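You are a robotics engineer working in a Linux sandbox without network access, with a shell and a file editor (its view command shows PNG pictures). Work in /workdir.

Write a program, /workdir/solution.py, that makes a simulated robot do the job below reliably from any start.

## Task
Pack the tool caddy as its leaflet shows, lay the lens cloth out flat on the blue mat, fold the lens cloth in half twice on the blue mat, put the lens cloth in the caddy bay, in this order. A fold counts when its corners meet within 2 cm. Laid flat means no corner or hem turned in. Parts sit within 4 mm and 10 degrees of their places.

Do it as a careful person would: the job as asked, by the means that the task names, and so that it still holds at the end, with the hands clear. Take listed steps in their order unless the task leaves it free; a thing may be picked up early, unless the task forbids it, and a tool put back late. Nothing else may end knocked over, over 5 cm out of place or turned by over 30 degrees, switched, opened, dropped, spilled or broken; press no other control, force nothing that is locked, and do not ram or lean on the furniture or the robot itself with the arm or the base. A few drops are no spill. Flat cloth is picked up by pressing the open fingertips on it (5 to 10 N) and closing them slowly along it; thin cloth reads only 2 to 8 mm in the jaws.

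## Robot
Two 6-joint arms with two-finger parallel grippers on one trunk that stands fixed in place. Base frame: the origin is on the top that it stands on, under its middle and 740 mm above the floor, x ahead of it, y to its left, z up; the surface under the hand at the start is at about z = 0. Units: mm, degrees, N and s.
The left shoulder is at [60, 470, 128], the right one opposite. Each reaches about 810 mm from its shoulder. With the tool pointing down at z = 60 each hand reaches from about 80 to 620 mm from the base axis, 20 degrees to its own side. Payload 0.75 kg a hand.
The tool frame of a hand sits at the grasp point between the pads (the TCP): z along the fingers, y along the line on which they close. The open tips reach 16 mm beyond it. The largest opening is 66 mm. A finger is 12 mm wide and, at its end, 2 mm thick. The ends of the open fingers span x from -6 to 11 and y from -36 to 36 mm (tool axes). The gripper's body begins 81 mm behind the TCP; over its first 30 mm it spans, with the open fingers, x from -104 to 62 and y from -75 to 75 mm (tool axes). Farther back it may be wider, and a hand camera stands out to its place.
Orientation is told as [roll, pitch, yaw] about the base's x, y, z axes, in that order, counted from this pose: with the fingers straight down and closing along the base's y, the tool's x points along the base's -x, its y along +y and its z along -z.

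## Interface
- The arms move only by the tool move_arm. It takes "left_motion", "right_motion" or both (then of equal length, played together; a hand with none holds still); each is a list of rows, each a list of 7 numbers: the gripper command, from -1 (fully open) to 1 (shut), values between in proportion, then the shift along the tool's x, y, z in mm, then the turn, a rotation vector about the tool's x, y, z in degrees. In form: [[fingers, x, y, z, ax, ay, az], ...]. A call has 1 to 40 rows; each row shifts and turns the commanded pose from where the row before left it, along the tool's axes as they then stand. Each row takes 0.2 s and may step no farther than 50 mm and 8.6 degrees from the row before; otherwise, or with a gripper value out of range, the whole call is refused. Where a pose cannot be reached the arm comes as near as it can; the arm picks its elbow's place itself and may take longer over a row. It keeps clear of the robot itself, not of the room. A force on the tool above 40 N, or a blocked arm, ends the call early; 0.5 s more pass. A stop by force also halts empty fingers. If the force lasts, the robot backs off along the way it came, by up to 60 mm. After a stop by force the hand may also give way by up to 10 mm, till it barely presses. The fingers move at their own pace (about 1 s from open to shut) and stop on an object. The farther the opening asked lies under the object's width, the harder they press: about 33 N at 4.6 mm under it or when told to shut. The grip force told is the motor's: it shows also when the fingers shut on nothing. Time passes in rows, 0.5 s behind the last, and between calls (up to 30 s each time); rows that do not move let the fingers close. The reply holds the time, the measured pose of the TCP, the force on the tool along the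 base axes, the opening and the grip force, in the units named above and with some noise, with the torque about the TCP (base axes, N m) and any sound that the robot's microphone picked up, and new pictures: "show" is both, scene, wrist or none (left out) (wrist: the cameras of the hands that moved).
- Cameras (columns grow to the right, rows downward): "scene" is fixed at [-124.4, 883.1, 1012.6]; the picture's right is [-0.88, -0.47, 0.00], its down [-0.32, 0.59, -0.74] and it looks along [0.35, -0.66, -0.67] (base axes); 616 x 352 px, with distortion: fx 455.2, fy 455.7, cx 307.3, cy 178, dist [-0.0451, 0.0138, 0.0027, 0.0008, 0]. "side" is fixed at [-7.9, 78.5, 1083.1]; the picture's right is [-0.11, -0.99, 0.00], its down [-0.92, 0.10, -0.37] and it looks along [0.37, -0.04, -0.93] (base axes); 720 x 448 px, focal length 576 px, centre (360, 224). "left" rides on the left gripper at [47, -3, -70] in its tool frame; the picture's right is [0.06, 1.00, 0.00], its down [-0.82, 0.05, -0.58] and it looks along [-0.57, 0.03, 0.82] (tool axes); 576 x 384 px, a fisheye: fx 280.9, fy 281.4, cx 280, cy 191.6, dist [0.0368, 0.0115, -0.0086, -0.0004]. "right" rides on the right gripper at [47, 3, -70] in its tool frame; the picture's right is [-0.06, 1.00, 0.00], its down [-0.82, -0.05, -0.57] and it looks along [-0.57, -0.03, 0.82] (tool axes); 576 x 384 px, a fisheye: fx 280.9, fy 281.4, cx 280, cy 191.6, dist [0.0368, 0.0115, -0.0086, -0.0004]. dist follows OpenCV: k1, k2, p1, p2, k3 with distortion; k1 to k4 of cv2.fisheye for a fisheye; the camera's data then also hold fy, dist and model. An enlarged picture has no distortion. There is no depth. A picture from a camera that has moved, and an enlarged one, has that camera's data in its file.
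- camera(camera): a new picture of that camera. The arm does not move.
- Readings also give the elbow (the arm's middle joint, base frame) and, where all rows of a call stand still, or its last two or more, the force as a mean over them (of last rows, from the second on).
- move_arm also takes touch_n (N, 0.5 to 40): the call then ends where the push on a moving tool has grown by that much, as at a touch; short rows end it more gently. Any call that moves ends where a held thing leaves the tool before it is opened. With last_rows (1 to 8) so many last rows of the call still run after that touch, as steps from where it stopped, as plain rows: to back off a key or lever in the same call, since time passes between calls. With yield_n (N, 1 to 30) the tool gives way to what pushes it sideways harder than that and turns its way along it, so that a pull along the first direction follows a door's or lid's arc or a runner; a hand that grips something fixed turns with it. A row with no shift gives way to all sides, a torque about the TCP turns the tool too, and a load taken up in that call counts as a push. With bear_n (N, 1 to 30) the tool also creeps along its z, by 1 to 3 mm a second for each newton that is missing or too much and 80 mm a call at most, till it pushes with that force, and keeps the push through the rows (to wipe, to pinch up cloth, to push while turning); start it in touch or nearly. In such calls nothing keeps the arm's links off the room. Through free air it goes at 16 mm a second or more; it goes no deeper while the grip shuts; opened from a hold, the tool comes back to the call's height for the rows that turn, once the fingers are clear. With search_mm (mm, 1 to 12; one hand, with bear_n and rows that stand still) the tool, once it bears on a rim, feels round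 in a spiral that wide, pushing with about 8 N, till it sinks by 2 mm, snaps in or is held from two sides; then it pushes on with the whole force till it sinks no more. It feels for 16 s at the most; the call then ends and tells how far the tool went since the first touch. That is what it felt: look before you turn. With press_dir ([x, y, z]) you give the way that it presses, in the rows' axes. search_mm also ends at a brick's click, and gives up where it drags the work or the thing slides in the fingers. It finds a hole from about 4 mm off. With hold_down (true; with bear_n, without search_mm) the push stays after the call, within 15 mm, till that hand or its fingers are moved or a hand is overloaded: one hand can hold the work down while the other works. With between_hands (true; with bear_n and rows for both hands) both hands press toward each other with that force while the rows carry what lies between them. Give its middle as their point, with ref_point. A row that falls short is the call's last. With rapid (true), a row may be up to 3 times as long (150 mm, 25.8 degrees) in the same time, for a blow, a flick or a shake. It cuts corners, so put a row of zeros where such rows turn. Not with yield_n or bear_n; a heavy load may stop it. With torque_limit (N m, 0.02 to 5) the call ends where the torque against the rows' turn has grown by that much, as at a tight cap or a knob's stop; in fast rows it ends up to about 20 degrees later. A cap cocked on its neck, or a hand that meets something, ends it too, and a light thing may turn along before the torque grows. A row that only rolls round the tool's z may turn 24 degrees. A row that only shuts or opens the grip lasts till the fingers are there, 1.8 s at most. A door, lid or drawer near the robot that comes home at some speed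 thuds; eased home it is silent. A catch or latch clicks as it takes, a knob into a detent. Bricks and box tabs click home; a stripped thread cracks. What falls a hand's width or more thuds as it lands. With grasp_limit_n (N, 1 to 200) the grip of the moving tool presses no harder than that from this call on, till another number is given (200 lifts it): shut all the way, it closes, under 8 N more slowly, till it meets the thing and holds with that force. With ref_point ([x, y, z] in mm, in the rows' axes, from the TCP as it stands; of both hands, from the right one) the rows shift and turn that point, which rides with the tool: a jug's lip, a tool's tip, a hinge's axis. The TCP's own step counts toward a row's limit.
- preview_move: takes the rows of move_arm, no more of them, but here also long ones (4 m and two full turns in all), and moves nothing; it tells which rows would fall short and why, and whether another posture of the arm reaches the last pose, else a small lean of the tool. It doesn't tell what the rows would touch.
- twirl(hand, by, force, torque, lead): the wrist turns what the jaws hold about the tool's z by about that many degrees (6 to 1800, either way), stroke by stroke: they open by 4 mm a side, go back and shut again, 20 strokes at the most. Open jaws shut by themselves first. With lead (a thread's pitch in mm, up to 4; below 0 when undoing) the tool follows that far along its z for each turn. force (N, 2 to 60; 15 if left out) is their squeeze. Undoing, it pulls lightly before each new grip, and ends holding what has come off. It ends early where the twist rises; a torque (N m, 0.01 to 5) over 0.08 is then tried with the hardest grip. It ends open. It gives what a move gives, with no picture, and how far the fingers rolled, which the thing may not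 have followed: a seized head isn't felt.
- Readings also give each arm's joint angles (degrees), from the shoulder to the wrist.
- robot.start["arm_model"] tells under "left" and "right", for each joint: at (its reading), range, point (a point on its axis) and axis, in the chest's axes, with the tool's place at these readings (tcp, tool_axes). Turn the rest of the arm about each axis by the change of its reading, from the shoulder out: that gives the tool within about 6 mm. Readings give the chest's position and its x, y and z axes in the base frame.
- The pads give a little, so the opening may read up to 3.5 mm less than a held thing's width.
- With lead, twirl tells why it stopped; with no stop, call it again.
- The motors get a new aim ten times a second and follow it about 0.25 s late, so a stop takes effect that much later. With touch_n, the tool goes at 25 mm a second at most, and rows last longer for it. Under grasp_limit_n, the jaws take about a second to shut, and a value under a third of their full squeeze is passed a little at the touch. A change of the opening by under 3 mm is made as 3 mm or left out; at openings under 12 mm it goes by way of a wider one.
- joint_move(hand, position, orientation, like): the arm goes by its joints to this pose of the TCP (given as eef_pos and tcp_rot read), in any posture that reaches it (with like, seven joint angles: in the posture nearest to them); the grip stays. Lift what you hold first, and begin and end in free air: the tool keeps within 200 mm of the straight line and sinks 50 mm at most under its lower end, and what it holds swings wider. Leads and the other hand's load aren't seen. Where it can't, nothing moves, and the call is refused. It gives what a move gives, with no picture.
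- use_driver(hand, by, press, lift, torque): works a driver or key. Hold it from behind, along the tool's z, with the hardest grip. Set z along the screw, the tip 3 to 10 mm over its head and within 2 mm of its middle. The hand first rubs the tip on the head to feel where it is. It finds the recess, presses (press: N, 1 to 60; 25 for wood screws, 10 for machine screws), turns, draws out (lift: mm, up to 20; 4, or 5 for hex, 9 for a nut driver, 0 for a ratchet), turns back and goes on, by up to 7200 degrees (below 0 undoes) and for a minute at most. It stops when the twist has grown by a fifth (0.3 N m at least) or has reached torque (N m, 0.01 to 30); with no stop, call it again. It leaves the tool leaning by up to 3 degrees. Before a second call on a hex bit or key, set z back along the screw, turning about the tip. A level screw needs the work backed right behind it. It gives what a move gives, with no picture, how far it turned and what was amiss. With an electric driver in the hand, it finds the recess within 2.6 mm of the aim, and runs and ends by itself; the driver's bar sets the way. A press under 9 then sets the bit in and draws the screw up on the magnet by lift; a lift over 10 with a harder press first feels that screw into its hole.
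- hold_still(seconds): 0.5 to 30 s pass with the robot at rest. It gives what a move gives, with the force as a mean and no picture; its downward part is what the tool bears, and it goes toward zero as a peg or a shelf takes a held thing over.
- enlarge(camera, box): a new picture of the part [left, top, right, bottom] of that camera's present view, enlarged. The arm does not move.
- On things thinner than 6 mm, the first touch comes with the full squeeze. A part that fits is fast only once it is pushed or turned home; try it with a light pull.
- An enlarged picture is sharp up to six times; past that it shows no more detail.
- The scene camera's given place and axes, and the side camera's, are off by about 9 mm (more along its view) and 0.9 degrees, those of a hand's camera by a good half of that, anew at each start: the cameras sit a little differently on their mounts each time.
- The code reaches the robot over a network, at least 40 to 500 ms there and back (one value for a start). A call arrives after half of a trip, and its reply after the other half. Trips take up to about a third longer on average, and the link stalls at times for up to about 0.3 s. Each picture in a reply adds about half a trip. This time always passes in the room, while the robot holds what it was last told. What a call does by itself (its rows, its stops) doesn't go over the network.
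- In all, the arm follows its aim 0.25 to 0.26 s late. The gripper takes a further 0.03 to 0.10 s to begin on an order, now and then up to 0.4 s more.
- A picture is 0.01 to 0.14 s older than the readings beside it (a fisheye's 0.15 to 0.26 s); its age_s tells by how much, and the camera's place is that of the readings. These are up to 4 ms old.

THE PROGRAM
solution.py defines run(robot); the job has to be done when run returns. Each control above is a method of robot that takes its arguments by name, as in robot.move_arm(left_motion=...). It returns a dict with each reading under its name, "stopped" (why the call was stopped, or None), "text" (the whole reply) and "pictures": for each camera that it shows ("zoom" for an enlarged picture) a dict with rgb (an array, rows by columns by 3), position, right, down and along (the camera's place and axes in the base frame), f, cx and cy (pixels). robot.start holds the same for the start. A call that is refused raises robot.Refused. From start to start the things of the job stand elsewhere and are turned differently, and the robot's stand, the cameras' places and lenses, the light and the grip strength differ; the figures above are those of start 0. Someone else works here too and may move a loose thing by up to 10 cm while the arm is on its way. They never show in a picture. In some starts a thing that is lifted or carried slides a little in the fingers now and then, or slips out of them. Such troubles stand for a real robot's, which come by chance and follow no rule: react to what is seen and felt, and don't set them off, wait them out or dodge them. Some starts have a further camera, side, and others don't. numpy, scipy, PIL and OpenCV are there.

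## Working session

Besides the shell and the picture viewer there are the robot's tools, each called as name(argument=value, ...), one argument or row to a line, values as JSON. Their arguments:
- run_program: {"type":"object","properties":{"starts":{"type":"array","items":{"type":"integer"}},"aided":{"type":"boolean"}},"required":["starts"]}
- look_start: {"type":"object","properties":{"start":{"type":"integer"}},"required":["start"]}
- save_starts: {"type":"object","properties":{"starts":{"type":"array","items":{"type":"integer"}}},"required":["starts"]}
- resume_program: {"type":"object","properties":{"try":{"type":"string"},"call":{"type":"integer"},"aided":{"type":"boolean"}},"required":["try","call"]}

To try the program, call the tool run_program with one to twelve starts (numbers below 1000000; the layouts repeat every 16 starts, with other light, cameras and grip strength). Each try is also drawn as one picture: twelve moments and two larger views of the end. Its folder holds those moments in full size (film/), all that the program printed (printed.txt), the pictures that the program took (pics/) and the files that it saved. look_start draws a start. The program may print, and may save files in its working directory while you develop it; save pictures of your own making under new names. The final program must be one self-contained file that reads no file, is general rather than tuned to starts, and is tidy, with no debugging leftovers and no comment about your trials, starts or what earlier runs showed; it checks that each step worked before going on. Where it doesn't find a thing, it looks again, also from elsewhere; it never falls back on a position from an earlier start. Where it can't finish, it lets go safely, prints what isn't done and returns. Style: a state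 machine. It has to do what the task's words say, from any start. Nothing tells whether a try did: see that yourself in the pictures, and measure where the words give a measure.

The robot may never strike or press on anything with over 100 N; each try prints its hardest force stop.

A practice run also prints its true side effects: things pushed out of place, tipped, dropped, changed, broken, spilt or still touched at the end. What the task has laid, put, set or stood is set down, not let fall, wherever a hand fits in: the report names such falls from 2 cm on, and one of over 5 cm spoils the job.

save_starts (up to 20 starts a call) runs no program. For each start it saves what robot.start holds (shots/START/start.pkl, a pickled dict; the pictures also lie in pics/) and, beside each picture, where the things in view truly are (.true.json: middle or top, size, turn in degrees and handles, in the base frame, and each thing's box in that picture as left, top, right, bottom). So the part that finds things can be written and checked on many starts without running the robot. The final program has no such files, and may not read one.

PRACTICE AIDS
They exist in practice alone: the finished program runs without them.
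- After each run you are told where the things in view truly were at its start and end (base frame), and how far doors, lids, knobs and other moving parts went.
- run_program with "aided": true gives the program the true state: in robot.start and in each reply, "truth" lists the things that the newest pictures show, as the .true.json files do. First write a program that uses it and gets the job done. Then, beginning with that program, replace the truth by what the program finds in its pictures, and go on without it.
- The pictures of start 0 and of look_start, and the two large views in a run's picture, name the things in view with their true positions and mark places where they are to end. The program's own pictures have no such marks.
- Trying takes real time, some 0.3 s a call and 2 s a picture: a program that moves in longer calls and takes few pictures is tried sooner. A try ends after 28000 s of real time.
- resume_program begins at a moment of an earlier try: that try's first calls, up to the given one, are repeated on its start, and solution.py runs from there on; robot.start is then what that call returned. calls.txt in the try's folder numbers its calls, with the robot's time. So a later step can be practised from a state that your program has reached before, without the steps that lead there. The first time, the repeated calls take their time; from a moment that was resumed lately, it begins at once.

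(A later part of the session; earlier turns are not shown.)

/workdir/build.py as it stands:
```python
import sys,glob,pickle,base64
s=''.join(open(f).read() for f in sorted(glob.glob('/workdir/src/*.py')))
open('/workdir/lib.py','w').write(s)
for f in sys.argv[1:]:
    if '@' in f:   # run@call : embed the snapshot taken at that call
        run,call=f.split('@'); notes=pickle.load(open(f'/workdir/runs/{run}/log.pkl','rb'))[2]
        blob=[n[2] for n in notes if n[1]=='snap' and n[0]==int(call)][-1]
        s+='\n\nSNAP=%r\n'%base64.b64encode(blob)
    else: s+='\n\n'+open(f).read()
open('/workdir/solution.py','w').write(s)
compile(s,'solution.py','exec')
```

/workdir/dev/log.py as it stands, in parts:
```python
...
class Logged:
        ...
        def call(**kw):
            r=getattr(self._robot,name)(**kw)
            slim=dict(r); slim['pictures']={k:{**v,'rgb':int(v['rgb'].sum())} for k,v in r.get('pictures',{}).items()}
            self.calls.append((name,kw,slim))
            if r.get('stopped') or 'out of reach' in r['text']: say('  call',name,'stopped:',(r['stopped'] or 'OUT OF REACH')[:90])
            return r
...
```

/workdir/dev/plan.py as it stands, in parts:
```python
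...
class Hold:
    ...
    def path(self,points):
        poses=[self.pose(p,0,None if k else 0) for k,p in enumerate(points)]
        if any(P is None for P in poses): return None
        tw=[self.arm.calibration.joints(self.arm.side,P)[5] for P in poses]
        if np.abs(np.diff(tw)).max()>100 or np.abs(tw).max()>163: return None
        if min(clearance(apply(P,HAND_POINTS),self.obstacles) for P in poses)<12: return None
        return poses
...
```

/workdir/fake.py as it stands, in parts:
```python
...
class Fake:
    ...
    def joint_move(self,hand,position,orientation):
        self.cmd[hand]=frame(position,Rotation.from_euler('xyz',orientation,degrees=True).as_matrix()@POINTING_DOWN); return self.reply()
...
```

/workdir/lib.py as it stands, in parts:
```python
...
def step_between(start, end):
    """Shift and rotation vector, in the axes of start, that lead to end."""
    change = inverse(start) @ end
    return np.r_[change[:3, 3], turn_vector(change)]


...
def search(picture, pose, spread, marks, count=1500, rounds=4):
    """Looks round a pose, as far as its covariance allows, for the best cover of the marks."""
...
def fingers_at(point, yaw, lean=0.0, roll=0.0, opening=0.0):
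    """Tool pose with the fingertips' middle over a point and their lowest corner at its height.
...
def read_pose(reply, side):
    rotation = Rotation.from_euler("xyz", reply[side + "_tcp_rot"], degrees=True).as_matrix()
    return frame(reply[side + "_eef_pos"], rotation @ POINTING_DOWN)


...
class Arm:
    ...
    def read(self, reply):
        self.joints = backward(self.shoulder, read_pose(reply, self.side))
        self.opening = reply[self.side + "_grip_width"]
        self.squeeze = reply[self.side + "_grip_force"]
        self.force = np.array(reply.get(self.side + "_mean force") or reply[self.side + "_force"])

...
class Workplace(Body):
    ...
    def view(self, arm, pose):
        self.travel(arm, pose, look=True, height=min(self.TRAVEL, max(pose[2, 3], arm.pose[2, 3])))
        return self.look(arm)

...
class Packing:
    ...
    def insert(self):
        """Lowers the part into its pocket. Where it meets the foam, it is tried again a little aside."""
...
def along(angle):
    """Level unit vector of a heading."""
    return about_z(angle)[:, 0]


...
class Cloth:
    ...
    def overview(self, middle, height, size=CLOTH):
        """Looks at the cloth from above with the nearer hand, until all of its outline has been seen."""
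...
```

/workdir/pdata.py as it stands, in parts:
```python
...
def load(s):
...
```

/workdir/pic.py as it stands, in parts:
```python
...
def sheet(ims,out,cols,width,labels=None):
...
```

```bash
cd /workdir && python3 - <<'E'
import pickle,re
for s in (1,4,5,6,12,14):
    st,calls,notes=pickle.load(open(f'runs/023_start{s}/log.pkl','rb'))
    n=0
    for i,(name,kw,r) in enumerate(calls,1):
        if 'out of reach' in r['text'] and n<2:
            n+=1
            print(s,i,len(kw.get('right_motion',[])),r['right_eef_pos'],r['right_tcp_rot'],r['right_joint angles'],'|',r['text'][:330].replace('\n',' '))
E
```

```text
1 188 40 [209.0, -535.9, 17.1] [0.9, -0.2, -45.9] [-24.7, -20.7, 0.0, 155.9, 1.1, 44.3, 20.3] | time_s: 546.1 left_eef_pos: [299.8, 431.6, 210.5] left_tcp_rot: [-0.2, -0.4, -0.4] left_force: [0.2, -0.2, 0.5] left_torque: [-0.02, 0.0, 0.01] left_grip_width: 66.0 left_grip_force: 0.1 left_joint angles: [9.0, -22.1, 0.0, 115.6, 0.2, 86.2, 8.5] left_elbow: [3.0, 479.2, 427.9] right_eef_pos: [209.0, -535.9, 17.1] right_tcp_rot:
1 209 40 [215.0, -519.2, 16.9] [0.8, 0.2, -43.5] [-18.6, -20.5, 0.0, 155.7, 1.2, 44.7, 24.0] | time_s: 790.4 left_eef_pos: [299.8, 431.6, 210.5] left_tcp_rot: [-0.2, -0.4, -0.4] left_force: [-0.3, -0.2, 0.5] left_torque: [0.02, 0.01, 0.0] left_grip_width: 66.0 left_grip_force: 0.0 left_joint angles: [9.0, -22.1, 0.0, 115.6, 0.2, 86.2, 8.5] left_elbow: [3.0, 479.2, 427.9] right_eef_pos: [215.0, -519.2, 16.9] right_tcp_rot:
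4 223 6 [204.6, -505.9, 69.0] [2.8, -0.7, -48.5] [-16.6, -35.1, 0.0, 152.8, 2.3, 60.4, 30.6] | time_s: 619.4 left_eef_pos: [302.5, 425.9, 210.4] left_tcp_rot: [-4.5, 0.8, 1.6] left_force: [-0.2, 0.1, 0.2] left_torque: [-0.01, 0.03, -0.01] left_grip_width: 65.8 left_grip_force: 0.1 left_joint angles: [6.6, -21.1, 0.0, 114.9, 4.6, 86.5, 7.8] left_elbow: [8.0, 476.0, 428.8] right_eef_pos: [204.6, -505.9, 69.0] right_tcp_rot:
4 225 8 [205.4, -506.5, 67.2] [2.8, -0.9, -48.6] [-16.7, -34.9, 0.0, 153.0, 2.3, 59.7, 30.7] | time_s: 621.3 left_eef_pos: [302.5, 425.9, 210.4] left_tcp_rot: [-4.5, 0.8, 1.6] left_force: [0.8, -0.5, -0.1] left_torque: [0.02, -0.04, -0.01] left_grip_width: 65.8 left_grip_force: 0.1 left_joint angles: [6.6, -21.1, 0.0, 114.9, 4.6, 86.5, 7.8] left_elbow: [8.0, 476.0, 428.8] right_eef_pos: [205.4, -506.5, 67.2] right_tcp_rot
5 177 40 [208.7, -440.0, 19.2] [2.2, 23.1, -47.2] [-9.4, -9.8, 0.0, 150.2, 18.6, 58.3, 25.8] | time_s: 560.9 left_eef_pos: [303.2, 425.1, 212.1] left_tcp_rot: [-3.1, -0.2, 2.4] left_force: [0.1, 0.2, -0.3] left_torque: [-0.01, 0.0, -0.03] left_grip_width: 66.0 left_grip_force: 0.2 left_joint angles: [8.0, -21.6, 0.0, 114.9, 3.0, 85.9, 10.2] left_elbow: [6.0, 478.1, 428.9] right_eef_pos: [208.7, -440.0, 19.2] right_tcp_rot
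5 185 8 [207.4, -438.3, 21.3] [2.3, 23.5, -47.5] [-9.4, -10.3, 0.0, 150.2, 18.9, 59.0, 26.0] | time_s: 598.8 left_eef_pos: [303.2, 425.1, 212.1] left_tcp_rot: [-3.1, -0.2, 2.4] left_force: [-0.7, 0.8, -0.3] left_torque: [0.02, 0.01, 0.01] left_grip_width: 66.0 left_grip_force: 0.0 left_joint angles: [8.0, -21.6, 0.0, 114.9, 3.0, 85.9, 10.2] left_elbow: [6.0, 478.1, 428.9] right_eef_pos: [207.4, -438.3, 21.3] right_tcp_rot
6 171 40 [234.0, -509.9, 21.1] [-1.7, -17.5, -45.9] [3.0, -25.3, 0.0, 160.6, -24.3, 36.8, 67.7] | time_s: 508.4 left_eef_pos: [298.5, 428.7, 210.5] left_tcp_rot: [-1.2, -0.6, 2.2] left_force: [0.0, 0.4, -0.2] left_torque: [0.03, -0.05, -0.01] left_grip_width: 66.0 left_grip_force: 0.0 left_joint angles: [9.0, -22.6, 0.0, 116.0, 1.0, 85.8, 11.0] left_elbow: [1.0, 479.1, 428.1] right_eef_pos: [234.0, -509.9, 21.1] right_tcp_ro
12 158 6 [204.6, -485.6, 73.0] [2.2, 7.7, -48.3] [-14.6, -30.3, 0.0, 149.5, 6.7, 66.2, 30.8] | time_s: 518.9 left_eef_pos: [296.7, 447.0, 212.2] left_tcp_rot: [7.3, 0.7, -1.9] left_force: [-0.3, -1.2, -0.5] left_torque: [0.03, 0.0, 0.0] left_grip_width: 65.9 left_grip_force: 0.0 left_joint angles: [11.5, -21.8, 0.0, 115.3, -7.1, 88.5, 9.8] left_elbow: [5.0, 481.0, 429.1] right_eef_pos: [204.6, -485.6, 73.0] right_tcp_rot:
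12 160 9 [206.1, -486.3, 67.8] [1.9, 7.8, -48.3] [-14.5, -29.0, 0.0, 149.8, 6.6, 64.8, 30.9] | time_s: 521.5 left_eef_pos: [296.7, 447.0, 212.2] left_tcp_rot: [7.3, 0.7, -1.9] left_force: [0.4, 0.1, 0.4] left_torque: [0.03, 0.01, 0.03] left_grip_width: 65.9 left_grip_force: 0.1 left_joint angles: [11.5, -21.8, 0.0, 115.3, -7.1, 88.5, 9.8] left_elbow: [5.0, 481.0, 429.1] right_eef_pos: [206.1, -486.3, 67.8] right_tcp_rot: 
14 174 6 [208.2, -486.8, 70.2] [1.7, 1.1, -61.8] [-9.1, -34.0, 0.0, 151.8, 2.2, 61.5, 51.6] | time_s: 498.0 left_eef_pos: [290.7, 435.7, 212.3] left_tcp_rot: [-1.5, 1.7, 0.2] left_force: [-0.6, 0.8, 0.2] left_torque: [0.01, 0.02, 0.01] left_grip_width: 65.9 left_grip_force: 0.0 left_joint angles: [7.0, -22.8, 0.0, 115.8, 1.7, 88.5, 7.1] left_elbow: [-1.1, 477.0, 428.1] right_eef_pos: [208.2, -486.8, 70.2] right_tcp_rot: 
14 176 9 [209.4, -487.3, 67.9] [2.0, 0.9, -61.8] [-9.2, -33.7, 0.0, 152.2, 2.2, 60.5, 51.5] | time_s: 500.0 left_eef_pos: [290.7, 435.7, 212.3] left_tcp_rot: [-1.5, 1.7, 0.2] left_force: [0.2, 0.9, -0.1] left_torque: [0.0, 0.01, 0.0] left_grip_width: 65.9 left_grip_force: 0.0 left_joint angles: [7.0, -22.8, 0.0, 115.8, 1.7, 88.5, 7.1] left_elbow: [-1.1, 477.0, 428.1] right_eef_pos: [209.4, -487.3, 67.9] right_tcp_rot: [2
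```

View /workdir/runs/023_start7/film.png

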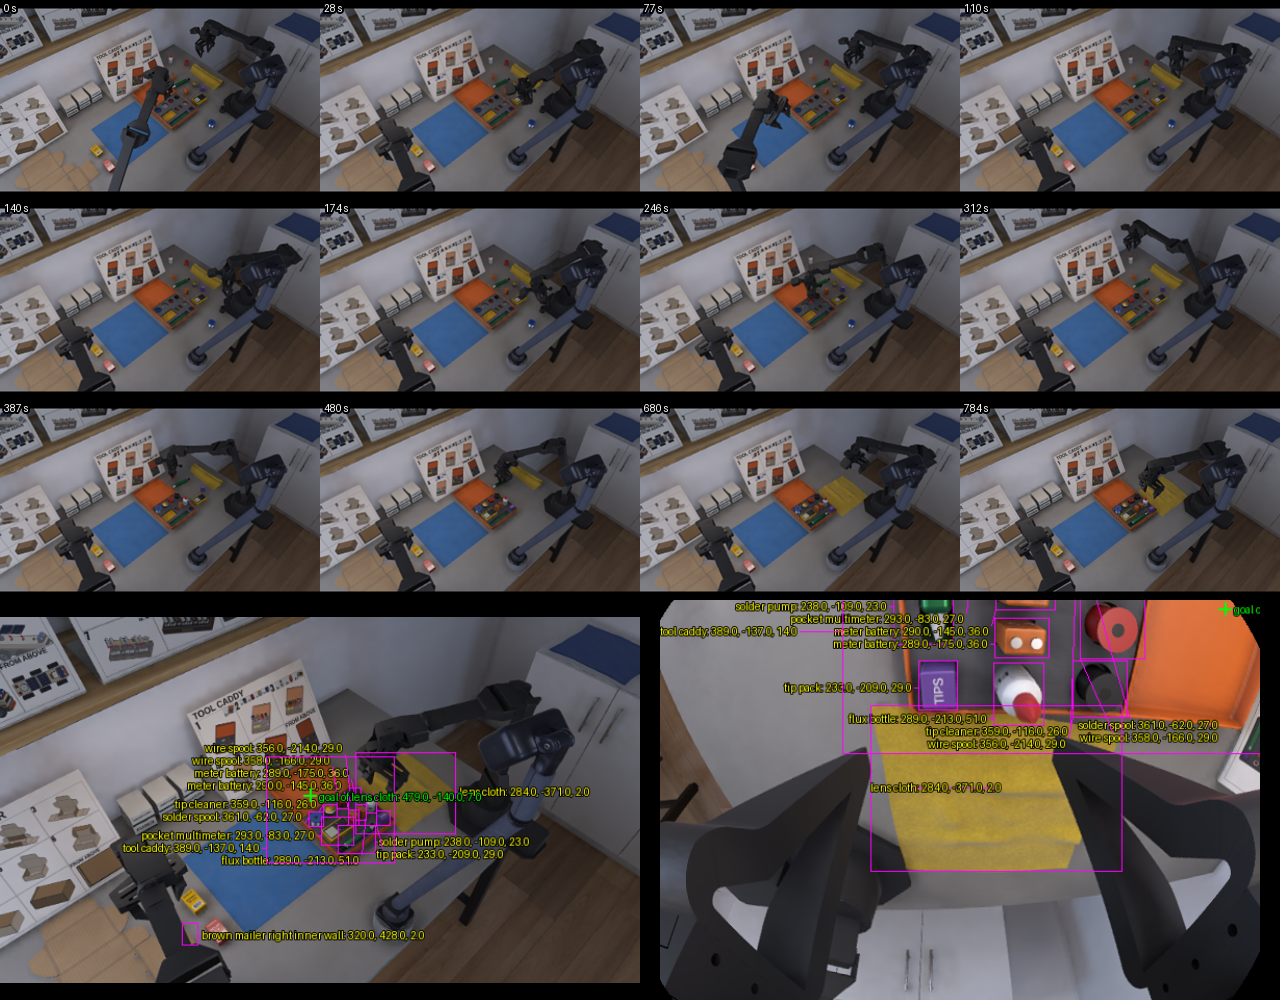

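```bash
cd /workdir && python3 - <<'E'
import pickle,re
for s in (1,4,5,6,12):
    st,calls,notes=pickle.load(open(f'runs/023_start{s}/log.pkl','rb'))
    n=0
    for i,(name,kw,r) in enumerate(calls,1):
        if 'out of reach' in r['text'] and n<1:
            n+=1
            print(s,i,[l for l in r['text'].split('\n') if 'out of reach' in l])
E
tail -5 runs/023_start3/calls.txt | cut -c1-200; cat runs/023_start3/printed.txt | tail -3; echo; awk '/>> find/{f=1} f' runs/023_start2/say.txt | cut -c1-200 | head; grep -n "flux" runs/023_start11/say.txt | head -30 | cut -c1-170
```

```text
1 188 ["right hand out of reach, approached as far as the arm can: row 9 (row 9: the arm would meet the robot's body; short by 3.0 mm and 0.0 degrees)"]
4 223 ["right hand out of reach, approached as far as the arm can: row 3 (row 3: the arm would meet the robot's body; short by 5.0 mm and 0.0 degrees)"]
5 177 ["right hand out of reach, approached as far as the arm can: row 7 (row 7: the arm would meet the robot's body; short by 4.0 mm and 0.0 degrees)"]
6 171 ["right hand out of reach, approached as far as the arm can: row 7 (row 7: the arm would meet the robot's body; short by 3.0 mm and 0.0 degrees)"]
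12 158 ["right hand out of reach, approached as far as the arm can: row 3 (row 3: the arm would meet the robot's body; short by 8.0 mm and 0.0 degrees)"]
178 543.7 s move_arm
179 549.4 s move_arm
180 558.8 s move_arm
181 570.8 s move_arm
182 582.7 s move_arm

[169] >> find
[174]   overview area 0.444 in view 1.00 | true 194,-525,1 193,-638,1 434,-624,1 429,-543,1 open 0.42 top 41
[174] << find  t=537 cpu=9.3
[174] >> fetch
[174]   plan 0 [('r', -1, 16)]
[176]     lead r 214,-548,49 o36.0 F-2,1,-2 | 194,-525,1 193,-638,1 434,-624,1 429,-543,1 open 0.42 top 41
[177]   call move_arm stopped: OUT OF REACH
[178]   call move_arm stopped: OUT OF REACH
[195] FAILED the cloth is not where it was put
78:[89] choose flux bottle at [ 631.  -506.7   -0. ] yaw 0 lean 0 open 44 t=259 cpu=0.2
80:[90] approach flux bottle at [ 629.4 -508.     0.5] yaw 0 lean 0 open 44 t=264 cpu=0.3
82:[95] take flux bottle  t=274 cpu=0.1
83:[95] feel flux bottle  t=274 cpu=0.0
86:[96] carry flux bottle  t=281 cpu=0.4
90:[99] align flux bottle off [ 0.2  0.1 16.8] F [-0.6 -0.4 -1.2] t=286 cpu=0.1
91:[100] insert flux bottle off [0.6 1.1 9.3] F [1.01 0.44 2.1 ] t=288 cpu=0.0
94:[103] sink flux bottle off [0.9 0.9 3.1] F [-4.95 -5.37 22.64] t=293 cpu=0.1
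95:[104] withdraw flux bottle  t=295 cpu=0.0
102:[109] align flux bottle off [-0.1 -0.2 15.3] F [ 1.92  1.91 -0.09] t=302 cpu=0.2
103:[110] insert flux bottle off [ 0.2 -0.2  8.8] F [-0.21  0.56  2.3 ] t=305 cpu=0.0
106:[113] sink flux bottle off [0.9 0.9 3.1] F [-1.44 -2.67 16.14] t=309 cpu=0.1
107:[114] withdraw flux bottle  t=311 cpu=0.0
111:[116] align flux bottle off [-0.1 -0.3 16. ] F [-0.4 -1.6 -1.3] t=315 cpu=0.1
112:[117] insert flux bottle off [-0.3 -0.   8.4] F [0.87 0.75 2.27] t=317 cpu=0.0
115:[120] sink flux bottle off [0.8 0.7 3.2] F [-1.34 -2.15 19.  ] t=321 cpu=0.1
116:[121] withdraw flux bottle  t=323 cpu=0.0
120:[122] align flux bottle off [ 0.  -0.2 16.9] F [ 0.  -0.4 -1.8] t=325 cpu=0.1
121:[123] insert flux bottle off [-1.4  0.   8. ] F [0.45 0.1  1.77] t=327 cpu=0.0
124:[126] sink flux bottle off [-0.6  0.7  3.1] F [-1.03 -2.59 16.65] t=332 cpu=0.1
125:[127] withdraw flux bottle  t=334 cpu=0.0
129:[128] align flux bottle off [ 0.2 -0.4 16.2] F [-0.9 -0.7 -1. ] t=336 cpu=0.1
130:[129] insert flux bottle off [-0.3  0.1  8.2] F [0.49 0.66 2.21] t=338 cpu=0.0
133:[132] sink flux bottle off [0.5 0.7 3.2] F [-1.3  -3.25 16.25] t=342 cpu=0.1
134:[133] withdraw flux bottle  t=345 cpu=0.0
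138:[136] align flux bottle off [-0.1  0.2 15.2] F [ 0.9  1.5 -0.7] t=350 cpu=0.1
139:[137] insert flux bottle off [-0.2  0.8  7.4] F [0.95 0.5  2.09] t=352 cpu=0.0
142:[140] sink flux bottle off [0.8 0.7 3.1] F [-1.6  -3.94 21.1 ] t=356 cpu=0.1
143:[141] withdraw flux bottle  t=358 cpu=0.0
144:[141] FAILED the flux bottle does not go into its pocket
```

```bash
cd /workdir
cat > dev/probe.py <<'E'
def trial(robot):
    r=robot.joint_move(hand='right',position=[330,-470,150],orientation=[0,0,0]); P0=read_pose(r,'right'); out=[]
    for bearing,z,yaw,(lean,roll) in itertools.product((-35,0,35,70,110),(0,50,130),range(-150,151,30),((0,0),(-22,0),(22,0),(0,18),(0,-18))):
        if (lean or roll) and (z==130 or bearing in(-35,70)): continue
        poses=[fingers_at(np.array([60,-470,z])+rad*along(bearing),bearing+yaw,lean,roll,36) for rad in range(285,85,-5)]
        rows=[[-0.1]+step_between(a,b).tolist() for a,b in zip([P0]+poses,poses)]
        try: t=robot._robot.preview_move(right_motion=rows)['text']
        except robot.Refused as e: t='REFUSED '+str(e)
        out.append((bearing,z,yaw,lean,roll,t))
    pickle.dump(out,open('probe.pkl','wb'))
E
python3 build.py dev/log.py dev/probe.py
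```

```text
(no output)
```

run_program(
  starts=[0],
)

```text
start 0: the program ran to its end; ended at 133 s after 430 calls; force stops 0; side effects: none; picture: runs/024_start0/film.png
truly, at the start (base frame, mm): solder pump middle [511.0, -397.0, 11.0], turned 91.0 degrees; tip pack middle [489.0, -264.0, 17.0], turned 170.0 degrees; pocket multimeter middle [224.0, -276.0, 15.0], turned -86.0 degrees; meter battery middle [436.0, -285.0, 24.0], turned -5.0 degrees; meter battery middle [322.0, -268.0, 24.0], turned 44.0 degrees; flux bottle middle [621.0, -468.0, 39.0], turned 178.0 degrees; solder spool middle [91.0, -232.0, 15.0], turned -4.0 degrees; tip cleaner middle [152.0, -346.0, 14.0], turned 83.0 degrees; wire spool middle [394.0, -521.0, 17.0], turned -64.0 degrees; wire spool middle [547.0, -254.0, 17.0], turned -142.0 degrees; lens cloth middle [325.0, -440.0, 11.0], its own corners [[203.0, -391.0, 1.0], [212.0, -504.0, 1.0], [451.0, -471.0, 1.0], [439.0, -394.0, 1.0]], 42% lying open; blue mat top [370.0, 190.0, 2.0], turned -90.0 degrees; caddy bay top [482.0, -90.0, 7.0], turned -90.0 degrees; diode box middle [380.0, 395.0, 11.0], turned -86.0 degrees; brown mailer right inner wall middle [320.0, 478.0, 2.0], turned to 0.0 degrees (shut 90.0, open 0.0); brown mailer right back ear middle [402.0, 551.0, 2.0], turned to 0.0 degrees (shut 90.0, open 0.0)
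truly, at the end (base frame, mm): solder pump middle [511.0, -397.0, 11.0], turned 91.0 degrees; tip pack middle [489.0, -264.0, 17.0], turned 170.0 degrees; pocket multimeter middle [224.0, -276.0, 15.0], turned -86.0 degrees; meter battery middle [436.0, -285.0, 24.0], turned -5.0 degrees; meter battery middle [322.0, -268.0, 24.0], turned 44.0 degrees; flux bottle middle [621.0, -468.0, 39.0], turned 178.0 degrees; solder spool middle [91.0, -232.0, 15.0], turned -4.0 degrees; tip cleaner middle [152.0, -346.0, 14.0], turned 83.0 degrees; wire spool middle [394.0, -521.0, 17.0], turned -64.0 degrees; wire spool middle [547.0, -254.0, 17.0], turned -142.0 degrees; lens cloth middle [325.0, -440.0, 11.0], its own corners [[203.0, -391.0, 1.0], [212.0, -504.0, 1.0], [451.0, -471.0, 1.0], [439.0, -394.0, 1.0]], 42% lying open; blue mat top [370.0, 190.0, 2.0], turned -90.0 degrees; caddy bay top [482.0, -90.0, 7.0], turned -90.0 degrees; diode box middle [380.0, 395.0, 11.0], turned -86.0 degrees; brown mailer right inner wall middle [320.0, 478.0, 2.0], turned to 0.0 degrees (shut 90.0, open 0.0); brown mailer right back ear middle [402.0, 551.0, 2.0], turned to 0.0 degrees (shut 90.0, open 0.0)
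truly, parts that move: brown mailer right inner wall turns from 90 (shut) to 0 (open) degrees: 0 at the start, 0 to 0 on the way, 0 at the end; brown mailer right back ear turns from 90 (shut) to 0 (open) degrees: 0 at the start, 0 to 0 on the way, 0 at the end
```

```bash
cd /workdir && python3 - <<'E'
import pickle
o=pickle.load(open('runs/024_start0/probe.pkl','rb')); print(len(o))
for k in (5,60,61,62): print(o[k][:5],o[k][5][:700],'\n')
E
```

```text
429
(-35, 0, 0, 0, 0) right hand would fall short: row 33, 34, 35, 36, 37, 38, 39, 40 (row 33: the arm would meet the robot's body; short by 4.0 mm and 0.0 degrees; no clear posture reaches the last pose from here) 

(0, 0, 0, 22, 0) right hand would fall short: row 20, 21, 22, 23, 24, 25, 26, 27, 28, 29, 30, 31, 32, 33, 34, 35, 36, 37, 38, 39, 40 (row 20: the arm would meet the robot's body; short by 8.0 mm and 0.0 degrees; no clear posture reaches the last pose from here) 

(0, 0, 0, 0, 18) right hand would fall short: row 33, 34, 35, 36, 37, 38, 39, 40 (row 33: the arm would meet the robot's body; short by 6.0 mm and 0.0 degrees; no clear posture reaches the last pose from here) 

(0, 0, 0, 0, -18) right hand would fall short: row 32, 33, 34, 35, 36, 37, 38, 39, 40 (row 32: the arm would meet the robot's body; short by 4.0 mm and 0.0 degrees; no clear posture reaches the last pose from here) 
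```

```bash
cd /workdir && cat > tmp/pr.py <<'E'
import pickle,re,sys,collections
sys.path.insert(0,'/workdir')
from lib import *
o=pickle.load(open('runs/024_start0/probe.pkl','rb'))
T=collections.OrderedDict(); D=[]
for b,z,y,l,r,t in o:
    m=re.search(r'\(row (\d+): ([^;]*)',t)
    rad=290-5*int(m.group(1)) if m else 0
    why=m.group(2) if m else ''
    T.setdefault((b,z,l,r),[]).append('%3d%s'%(rad,' ' if 'body' in why or not m else '*'))
    if 'body' in why and int(m.group(1))>1: D.append((b,z,y,l,r,rad))
if __name__=='__main__':
    print('yaw           ',' '.join('%4d'%y for y in range(-150,151,30)))
    for k,v in T.items(): print('%4d%4d%4d%4d'%k,' '.join(v))
E
python3 tmp/pr.py
```

```text
yaw            -150 -120  -90  -60  -30    0   30   60   90  120  150
 -35   0   0   0 285* 175  170  175  145  125  150  175  170  175  155 
 -35  50   0   0 285* 165  160  155  130  115  135  160  160  160  140 
 -35 130   0   0 285*   0    0    0    0    0    0    0    0    0    0 
   0   0   0   0 155  165  165  165  150  125  150  165  165  165  160 
   0   0 -22   0 240  195  175  155  125  100  125  150  175  190  240 
   0   0  22   0 130  155  175  185  180  190  190  190  180  155  135 
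   0   0   0  18 285* 200  210  195  155  125  140  145  145  145  150 
   0   0   0 -18 145  150  145  145  145  130  155  195  210  205  285*
   0  50   0   0 140  150  155  150  135  115  135  150  155  155  145 
   0  50 -22   0 160  165  155  145  125  110  125  140  155  165  165 
   0  50  22   0 130  145  155  160  155  130  150  155  155  145  130 
   0  50   0  18 265* 170  175  170  145  115  125  135  140  140  135 
   0  50   0 -18 130  135  140  135  130  110  140  165  175  175  270*
   0 130   0   0   0    0    0    0    0    0    0    0    0    0    0 
  35   0   0   0 160  180  170  175  150  125  150  175  170  175  285*
  35   0 -22   0 225  200  170  155  120  100  120  155  175  205  285*
  35   0  22   0 130  160  175  200  180  205  185  200  170  155  285*
  35   0   0  18 285* 205  215  190  150  135  145  155  150  155  285*
  35   0   0 -18 155  155  150  155  145  130  150  195  215  200  180 
  35  50   0   0 145  160  160  155  135  115  135  160  160  160  285*
  35  50 -22   0 165  175  160  145  125  110  130  145  160  175  285*
  35  50  22   0 130  150  160  170  150  130  155  170  160  150  285*
  35  50   0  18 280* 180  180  170  135  115  130  145  145  145  285*
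  35  50   0 -18 135  145  145  145  130  110  140  175  180  180  285*
  35 130   0   0   0    0    0    0    0    0    0    0    0    0  285*
  70   0   0   0 155  170  170  165  150  145  145  165  170  285* 285*
  70  50   0   0 140  150  155  150  135  115  135  145  155  285* 285*
  70 130   0   0   0    0    0    0    0    0    0    0    0  285* 285*
 110   0   0   0 160  185  185  175  155  165  155  175  285* 285* 285 
 110   0 -22   0 285  205  180  150  115  100  125  155  285  285  285 
 110   0  22   0 130  285  185  200  180  200  185  200  285* 285* 285*
 110   0   0  18 285  285  285  190  170  155  150  155  285* 285* 285 
 110   0   0 -18 155  155  150  155  145  160  175  200  285* 285* 285*
 110  50   0   0 150  165  165  160  130  115  140  165  285* 285* 285*
 110  50 -22   0 175  180  160  145  125  110  130  150  285* 285* 285*
 110  50  22   0 130  155  165  175  155  135  160  175  285* 285* 285*
 110  50   0  18 285* 185  185  180  135  115  135  145  285* 285* 285*
 110  50   0 -18 140  150  150  145  130  115  145  180  285* 285* 285*
 110 130   0   0   0    0    0    0    0    0    0    0  285* 285* 285*
```

```bash
cd /workdir && cat pic.py | head -30; python3 - <<'E'
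import pickle
for s,a,b in ((0,196,203),(6,190,210),(7,206,226)):
    st,calls,notes=pickle.load(open(f'runs/023_start{s}/log.pkl','rb'))
    print(s,[(i,[round(v) for v in calls[i-1][2]['right_eef_pos']]) for i in range(a,b+1) if calls[i-1][2]['pictures']][:8])
E
```

```text
import sys,glob,pickle,os,cv2,numpy as np
def load(run,rgb=True):
    """start, calls, notes; pictures get 'file' and (lazily) 'rgb'"""
    d=run if os.path.isdir(run) else 'runs/'+run
    st,calls,notes=pickle.load(open(d+'/log.pkl','rb'))
    files={}
    for f in sorted(glob.glob(d+'/pics/*.png'),key=lambda f:int(os.path.basename(f).split('_')[0])):
        n,cam=os.path.basename(f)[:-4].split('_',1); files.setdefault(cam,[]).append(f)
    need={}
    for c in calls:
        for cam,p in c[2]['pictures'].items(): need.setdefault(cam,[]).append(p)
    for cam,ps in need.items():
        for p,f in zip(ps,files[cam][-len(ps):]): p['file']=f
    return st,calls,notes
def rgb(p):
    if not isinstance(p['rgb'],np.ndarray): p['rgb']=cv2.imread(p['file'])[...,::-1].copy()
    return p['rgb']
def sheet(ims,out,cols,width,labels=None):
    cell=width//cols; rs=[cv2.resize(i,(cell,int(i.shape[0]*cell/i.shape[1])),interpolation=cv2.INTER_AREA if cell<i.shape[1] else cv2.INTER_CUBIC) for i in ims]
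    rows=[]
    for k in range(0,len(rs),cols):
        h=max(i.shape[0] for i in rs[k:k+cols]); row=np.zeros((h,cell*cols,3),np.uint8)
        for j,i in enumerate(rs[k:k+cols]):
            row[:i.shape[0],j*cell:(j+1)*cell]=i
            if labels: cv2.putText(row,str(labels[k+j]),(j*cell+4,14),0,0.5,(255,0,255),1)
        rows.append(row)
    cv2.imwrite(out,np.vstack(rows)[...,::-1])
if __name__=='__main__':   # pic.py run cols width sel...   sel: N | A-B | cam:A-B
    out='tmp/a.png'
    if os.path.exists(out): os.remove(out)
0 [(198, [175, -220, 19]), (201, [244, -300, 332]), (203, [247, -305, 322])]
6 [(190, [229, -510, 65]), (193, [186, -220, 20]), (196, [248, -307, 323]), (198, [257, -311, 328]), (199, [304, -312, 282]), (200, [251, -365, 285]), (201, [197, -313, 281]), (202, [250, -259, 279])]
7 [(206, [278, -476, 61]), (209, [176, -226, 18]), (212, [246, -303, 328]), (214, [249, -310, 318]), (215, [300, -310, 277]), (216, [243, -364, 279]), (217, [192, -309, 282]), (218, [245, -255, 282])]
```

```bash
cd /workdir && cat > m.py <<'E'
"""m.py cols width run:call[:cam] ... -> tmp/a.png"""
import sys,pic
L={}; ims=[]; lab=[]
for a in sys.argv[3:]:
    run,n,*cam=a.split(':')
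    if run not in L: L[run]=pic.load(run)
    for c,p in L[run][1][int(n)-1][2]['pictures'].items():
        if not cam or c.startswith(cam[0]): ims.append(pic.rgb(p)); lab.append(a.replace('_start','/'))
pic.sheet(ims,'tmp/a.png',int(sys.argv[1]),int(sys.argv[2]),lab)
E
python3 m.py 3 1500 023_start0:203 023_start6:198 023_start7:214 023_start6:193 023_start6:199 023_start6:201
```

```text
(no output)
```

View /workdir/tmp/a.png

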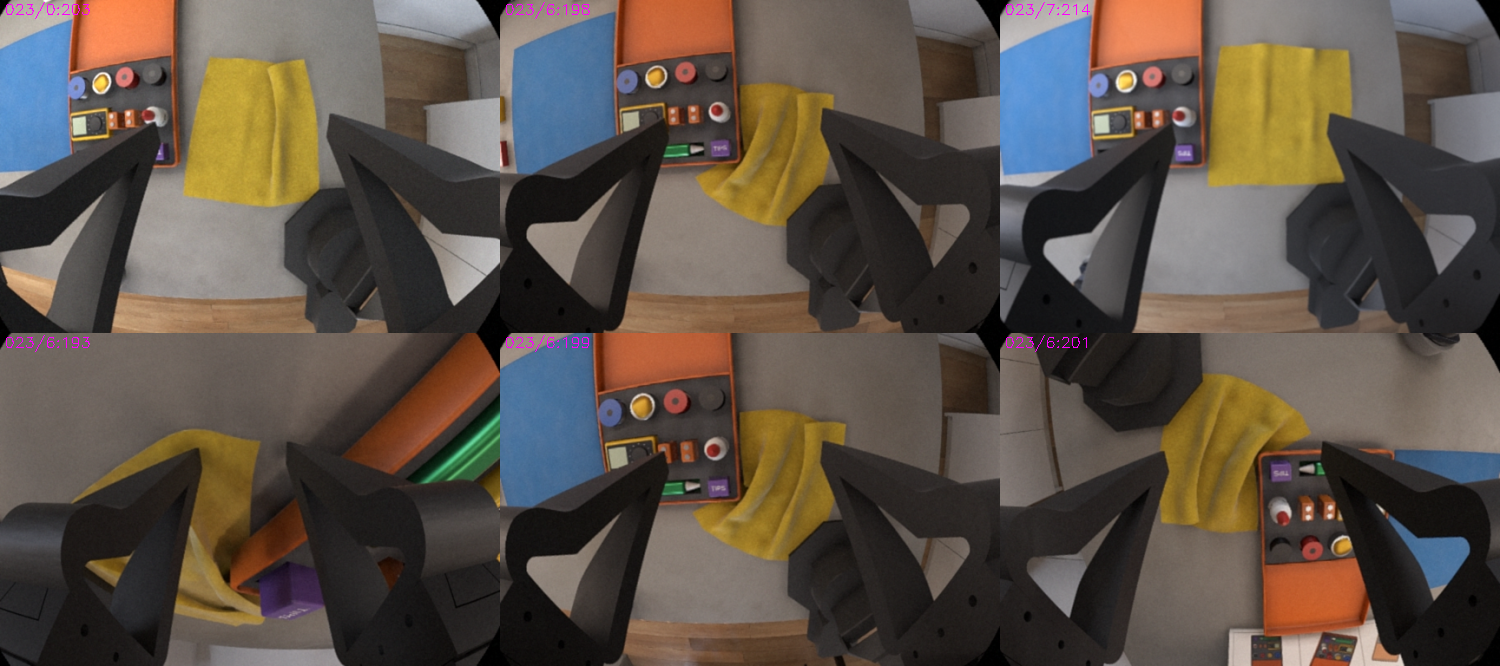

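```bash
cd /workdir
grep -n "def hidden_by" -A16 src/*.py | cut -d- -f3- | cut -c1-140; grep -n "class Solid" -A62 src/a_geometry.py | cut -d- -f2- | cut -c1-140
cat > tmp/fitk.py <<'E'
from pr import *
from scipy.optimize import least_squares
P=np.array([fingers_at(np.array([0,0,z])+(rad+2.5)*along(b),b+y,l,r,36) for b,z,y,l,r,rad in D if rad<236 and b<100])
print(len(P))
def gaps(p,P):
    top=p[0]; S=[(p[1],p[2],p[3],p[4]),(p[1],-p[2],p[3],p[4]),(p[5],0,p[6],p[7]),(p[8],0,p[9],p[10])]
    g=[]
    for x,y,z,r in S:
        c=P[:,:3,:3]@np.array([x,y,z])+P[:,:3,3]
        g.append(np.hypot(np.hypot(c[:,0],c[:,1]),np.maximum(c[:,2]-top,0))-r)
    return np.array(g)
best=None
for top in (0,30,60):
    r=least_squares(lambda p:gaps(p,P).min(0),[top,0,60,-90,110,45,-75,90,-80,-100,80],loss='soft_l1',f_scale=3)
    e=gaps(r.x,P).min(0); print(r.x.round(0),e.std().round(1),np.percentile(e,[1,5,50,95,99]).round(1),np.bincount(gaps(r.x,P).argmin(0)))
E
cd tmp && ln -sfn ../runs runs && python3 fitk.py
```

```text
src/a_geometry.py:204:def hidden_by(solids, eye, points, margin=1.0):
    """Which of the points lie behind any of the solids."""
    return np.any([np.zeros(len(points), bool)] + [solid.hides(eye, points, margin) for solid in solids], axis=0)
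130:class Solid:
    """A convex body: its face planes, and points along its edges."""

    def __init__(self, corners, spacing=2.5):
        hull = ConvexHull(np.asarray(corners, float))
        self.corners = hull.points[hull.vertices]
        self.planes = np.unique(hull.equations.round(6), axis=0)
        normals = hull.equations[:, :3]
        samples = []
        for face, neighbours in enumerate(hull.neighbors):
            for slot, other in enumerate(neighbours):
                if other < face or normals[face] @ normals[other] > 0.9999:
                    continue
                a, b = hull.points[np.delete(hull.simplices[face], slot)]
                count = max(1, int(np.linalg.norm(b - a) / spacing))
                for share in (np.arange(count) + 0.5) / count:
                    samples.append((a + share * (b - a), unit(b - a), normals[face], normals[other]))
        self.points, self.tangents, self.normals_a, self.normals_b = np.swapaxes(samples, 0, 1)
        self.creases = (self.normals_a * self.normals_b).sum(1) < 0.5

    def placed(self, pose):
        """The same body, carried from its own axes to a pose."""
        other, rotation = copy.copy(self), pose[:3, :3]
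        other.corners, other.points = apply(pose, self.corners), apply(pose, self.points)
        other.tangents, other.normals_a, other.normals_b = (
            vectors @ rotation.T for vectors in (self.tangents, self.normals_a, self.normals_b))
        normals = self.planes[:, :3] @ rotation.T
        other.planes = np.c_[normals, self.planes[:, 3] - normals @ pose[:3, 3]]
        return other

    def edges(self, eye):
        """Points and tangents of the outline and of the creases that face the eye."""
        sight = unit(eye - self.points)
        a, b = (sight * self.normals_a).sum(1), (sight * self.normals_b).sum(1)
        seen = (a * b < 0) | (self.creases & (np.minimum(a, b) > 0.1))
        return self.points[seen], self.tangents[seen]

    def entry(self, eye, points, margin=0.0):
        """Share of the way from the eye to each point at which the body is met, or inf."""
        depth = self.planes[:, :3] @ eye + self.planes[:, 3] - margin
        rate = (points - eye) @ self.planes[:, :3].T
        share = -depth / np.where(np.abs(rate) < 1e-9, 1e-9, rate)
        first = np.where(rate <= -1e-9, share, 0.0).max(1)
        last = np.where(rate > -1e-9, share, np.inf).min(1)
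        return np.where(first < last, first, np.inf)

    def hides(self, eye, points, margin=0.0):
        return self.entry(eye, points, margin) < 1

    def distance(self, points):
        """Distance of points from the body, never overstated; below zero inside."""
        return (points @ self.planes[:, :3].T + self.planes[:, 3]).max(1)


def ring(radius, height, sides):
    angles = np.radians((np.arange(sides) + 0.5) * 360 / sides)
    return np.c_[radius * np.cos(angles), radius * np.sin(angles), np.full(sides, height)]


def drum(*levels):
    """Round body through the given (radius, height) levels."""
    sides = int(6 + 2 * max(levels)[0])
    return Solid(np.vstack([ring(radius, height, sides) for radius, height in levels]))
241
[  45.   -1.   37.  -44.  143.   67. -123.  118.  -80. -100.   80.] 7.3 [-10.9  -7.8   0.3  14.1  20.9] [116 115  10]
[  44.   -1.   37.  -45.  144.   58.  -98.  106.  -80. -100.   80.] 7.3 [-9.7 -7.4  0.  14.3 19.8] [118 117   6]
[  44.   -1.   37.  -45.  144.   59.  -97.  105.  -81. -100.   81.] 7.3 [-9.7 -7.4  0.  14.3 19.8] [118 117   6]
```

```bash
cd /workdir && grep -n "black spool\|stopped" runs/023_start7/say.txt | head -34 | cut -c1-140; grep -c "OUT OF REACH" runs/023_start*/say.txt | tr '\n' ' '; echo; for s in 0 1 2 3 4 5 6 7 10 11 12 14; do awk '/>> find/{exit} /stopped|lost|withdraw|press_home|regrip|back_off/{printf "%s %s %s %s; ",$1,$2,$3,$4}' runs/023_start$s/say.txt | cut -c1-260; echo " <- $s"; done; grep "caddy (" runs/023_start7/say.txt | awk '{print $1,$3,$4,$5,$6,$7,$8,$9,$10,$11}' | head -12
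```

```text
6:[30] choose black spool at [ 117.3 -356.7   -0.2] yaw 60 lean 12 open 48 t=117 cpu=0.9
7:[31]   call move_arm stopped: OUT OF REACH
9:[31] approach black spool at [ 118.2 -356.4   -0.7] yaw 60 lean 6 open 48 t=122 cpu=0.8
10:[33]   call move_arm stopped: OUT OF REACH
11:[33] take black spool  t=125 cpu=0.0
12:[36] back_off black spool  t=130 cpu=0.0
13:[36] choose black spool at [ 118.2 -356.4   -0.7] yaw 30 lean 6 open 48 t=130 cpu=0.7
14:[37]   call move_arm stopped: OUT OF REACH
16:[37] approach black spool at [ 118.1 -356.2   -0.8] yaw 30 lean 6 open 48 t=133 cpu=1.0
17:[39]   call move_arm stopped: OUT OF REACH
18:[39] take black spool  t=136 cpu=0.0
19:[42] back_off black spool  t=140 cpu=0.0
20:[42] choose black spool at [ 118.1 -356.2   -0.8] yaw 90 lean 12 open 48 t=140 cpu=1.2
22:[43] approach black spool at [ 117.8 -356.7    0. ] yaw 90 lean 12 open 48 t=145 cpu=1.1
23:[44]   call move_arm stopped: OUT OF REACH
24:[44] take black spool  t=147 cpu=0.0
25:[47] back_off black spool  t=152 cpu=0.0
26:[47] choose black spool at [ 117.8 -356.7    0. ] yaw 120 lean 18 open 48 t=152 cpu=1.7
27:[48]   call move_arm stopped: OUT OF REACH
29:[48] approach black spool at [ 118.1 -356.7   -0.5] yaw 120 lean 18 open 48 t=156 cpu=2.3
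30:[50]   call move_arm stopped: OUT OF REACH
31:[50] take black spool  t=160 cpu=0.0
32:[53] back_off black spool  t=164 cpu=0.0
33:[53] choose black spool at [ 118.1 -356.7   -0.5] yaw 45 lean 30 open 48 t=164 cpu=2.5
34:[54]   call move_arm stopped: OUT OF REACH
36:[54] approach black spool at [ 118.  -356.4   -1.1] yaw 45 lean 30 open 48 t=170 cpu=2.1
37:[56]   call move_arm stopped: OUT OF REACH
38:[56] take black spool  t=174 cpu=0.0
39:[59] back_off black spool  t=179 cpu=0.0
40:[59] choose black spool at [ 118.  -356.4   -1.1] yaw 75 lean 36 open 48 t=179 cpu=1.7
41:[60]   call move_arm stopped: OUT OF REACH
43:[60] approach black spool at [ 117.5 -357.3   -1.4] yaw 75 lean 36 open 48 t=183 cpu=2.0
45:[63] take black spool  t=191 cpu=0.1
46:[63] feel black spool  t=191 cpu=0.0
runs/023_start0/say.txt:0 runs/023_start1/say.txt:4 runs/023_start10/say.txt:1 runs/023_start11/say.txt:0 runs/023_start12/say.txt:8 runs/023_start14/say.txt:7 runs/023_start2/say.txt:2 runs/023_start3/say.txt:1 runs/023_start4/say.txt:7 runs/023_start5/say.txt:4 runs/023_start6/say.txt:1 runs/023_start7/say.txt:10 
[145] withdraw multimeter t=411; [189] press_home solder pump; 
 <- 0
[181] press_home solder pump; 
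 <- 1
[169] press_home solder pump; 
 <- 2
[166] press_home solder pump; 
 <- 3
[198] press_home solder pump; [202] regrip solder pump; [216] press_home solder pump; 
 <- 4
[168] press_home solder pump; 
 <- 5
[162] press_home solder pump; 
 <- 6
[31] call move_arm stopped:; [33] call move_arm stopped:; [36] back_off black spool; [37] call move_arm stopped:; [39] call move_arm stopped:; [42] back_off black spool; [44] call move_arm stopped:; [47] back_off black spool; [48] call move_arm stopped:; [50] 
 <- 7
[161] press_home solder pump; 
 <- 10
[104] withdraw flux bottle; [114] withdraw flux bottle; [121] withdraw flux bottle; [127] withdraw flux bottle; [133] withdraw flux bottle; [141] withdraw flux bottle; 
 <- 11
[153] press_home solder pump; 
 <- 12
[169] press_home solder pump; 
 <- 14
[64] (300, 0.98, array([-0.5, -0.3, 0. , 0. , 0.
[65] (242, 0.98, array([ 0. , -0.1, 0.1, 0. ,
[74] (256, 0.94, array([-0.4, -0.2, 0. , -0. , 0.
[79] (245, 0.95, array([ 0.4, 0.1, 0.1, -0. , -0.
[80] (179, 1.0, array([ 0.6, 0.1, 0. , 0. ,
[89] (337, 0.92, array([ 0.4, 0.1, 0. , -0. ,
[93] (124, 0.93, array([ 0.3, -0. , 0. , -0.
[94] (116, 1.0, array([-0.3, 0.3, -0. , 0. , 0.
[100] (183, 0.93, array([-0.2, -0.1, -0.2, -0. , -0. ,
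[104] (39, 0.95, array([ 0.4, -0.3, -0.3, -0. , -0.
[105] (44, 0.83, array([-0. , 0.1, -0.1, 0. , -0.
[114] (71, 0.79, array([ 0.3, 0.4, 0. , 0. ,
```

```bash
cd /workdir/tmp && cat > fitk.py <<'E'
from pr import *
from scipy.optimize import least_squares
D=[d for d in D if d[5]<236]
P=np.array([fingers_at(np.array([0,0,z])+(rad+2.5)*along(b),b+y,l,r,36) for b,z,y,l,r,rad in D])
def gaps(p,P):
    S=[(p[0],p[1],p[2]),(p[0],-p[1],p[2]),(p[3],0,p[4]),(p[5],0,p[6])]; R=[p[7],p[7],p[8],p[9]]
    g=[]
    for s,r in zip(S,R):
        c=P[:,:3,:3]@np.array(s)+P[:,:3,3]
        g.append(np.hypot(np.hypot(c[:,0],c[:,1]),np.maximum(c[:,2]-p[10],0))-r-p[11])
        q=np.maximum(np.abs(c[:,:2]-(p[15],0))-p[12:14],0); g.append(np.hypot(np.hypot(*q.T),np.maximum(c[:,2]-p[14],0))-r)
    return np.array(g)
rng=np.random.default_rng(0); res=[]
for k in range(40):
    p0=np.array([0,55,-90,50,-75,-60,-100,50,35,40,110,65,50,70,50,0])+rng.normal(0,12,16)
    r=least_squares(lambda p:gaps(p,P).min(0),p0,loss='soft_l1',f_scale=3); res.append((r.cost,r.x))
res.sort(key=lambda t:t[0])
for c,x in res[:4]:
    e=gaps(x,P).min(0); print(x.round(0),e.std().round(1),np.percentile(e,[0,2,50,98,100]).round(1),np.bincount(gaps(x,P).argmin(0)))
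e=gaps(res[0][1],P).min(0)
print([(D[i],round(e[i])) for i in np.argsort(-abs(e))[:8]])
E
python3 fitk.py
```

```text
[  -0.   38.  -31.    4.   -8.  -27. -184.   39.   25.   89.   70.   91.
  150.  197.   -2.   46.] 3.7 [-9.8 -8.4 -0.   9.8 14.2] [77 25 87 21  6 93  6]
[-1.000e+00  3.800e+01 -3.200e+01  4.000e+00 -8.000e+00 -6.000e+02
 -4.947e+03  8.170e+02  8.020e+02  1.270e+02  7.000e+01 -6.850e+02
  1.500e+02  1.950e+02 -7.780e+02  4.800e+01] 3.8 [-9.8 -8.4 -0.   9.9 14. ] [78 26 93 21  6 91]
[  -1.   38.  -32.    4.   -8. -162.  -65.  181.  166.  115.   70.  -50.
  148.  197. -143.   45.] 3.8 [-9.8 -8.4 -0.   9.9 14. ] [77 26 94 21  6 91]
[  -0.   36.  -30.  175.   38.  309.   70.  325.  197.   38.   68. -193.
   71.  120. -281.   28.] 4.2 [-9.  -7.4  0.3 10.7 14.9] [83 61 95 65  1 10]
[((110, 50, 60, 0, -18, 180), 14), ((110, 50, -60, 0, 18, 180), 14), ((110, 50, -120, 0, 18, 185), 14), ((110, 50, -120, -22, 0, 180), 10), ((110, 50, 60, 0, 0, 165), 10), ((110, 50, -60, 22, 0, 175), 10), ((110, 50, 60, 22, 0, 175), 10), ((0, 50, 60, 22, 0, 155), -10)]
```

```bash
cd /workdir/tmp && cat > fitk.py <<'E'
from pr import *
from scipy.optimize import least_squares
D=[d for d in D if d[5]<236]
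P=np.array([fingers_at(np.array([0,0,z])+(rad+2.5)*along(b),b+y,l,r,36) for b,z,y,l,r,rad in D])
def gaps(p,P):
    S=[(0,p[0],p[1]),(0,-p[0],p[1]),(0,0,p[2]),(p[3],0,p[4])]; R=[p[5],p[5],p[6],p[7]]
    g=[]
    for s,r in zip(S,R):
        c=P[:,:3,:3]@np.array(s)+P[:,:3,3]
        g.append(np.hypot(np.hypot(c[:,0],c[:,1]*p[9]),np.maximum(c[:,2]-p[8],0))-r)
    return np.array(g)
rng=np.random.default_rng(0); res=[]
for k in range(30):
    p0=np.array([38,-31,-8,0,-150,130,116,160,60,1])+rng.normal(0,12,10)*np.r_[np.ones(9),0]
    r=least_squares(lambda p:gaps(p,P).min(0),p0,loss='soft_l1',f_scale=6); res.append((r.cost,r.x))
res.sort(key=lambda t:t[0])
for c,x in res[:3]:
    e=gaps(x,P).min(0); print(x.round(2),e.std().round(1),np.percentile(e,[0,2,50,90,98,100]).round(1),np.bincount(gaps(x,P).argmin(0)))
e=gaps(res[0][1],P).min(0)
print([(D[i],round(e[i])) for i in np.argsort(-e)[:8]])
E
python3 -c "import numpy;numpy.set_printoptions(suppress=True);exec(open('fitk.py').read())"
```

```text
[  38.42  -32.17  324.97  -10.55 -180.53  135.78   -0.    209.78   45.73
    0.94] 6.0 [-18.1 -13.3   0.    6.2  12.3  22.4] [113 138   3  61]
[  38.22  -31.93  157.12  -10.56 -180.41  136.     60.02  210.11   45.2
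    0.94] 6.0 [-18.3 -13.5  -0.1   6.2  12.3  22.3] [112 138   4  61]
[  38.2   -32.06  122.34  -10.57 -180.92  136.01   73.02  210.29   45.38
    0.94] 6.0 [-18.2 -13.5  -0.1   6.2  12.3  22.4] [112 138   4  61]
[((110, 0, 0, 0, -18, 160), 22), ((35, 0, 60, 22, 0, 200), 19), ((110, 0, 0, 0, 0, 165), 19), ((110, 0, 0, 0, 18, 155), 16), ((35, 0, -60, 22, 0, 200), 15), ((110, 0, -60, 22, 0, 200), 15), ((110, 0, 60, 22, 0, 200), 12), ((0, 0, 60, 22, 0, 190), 12)]
```

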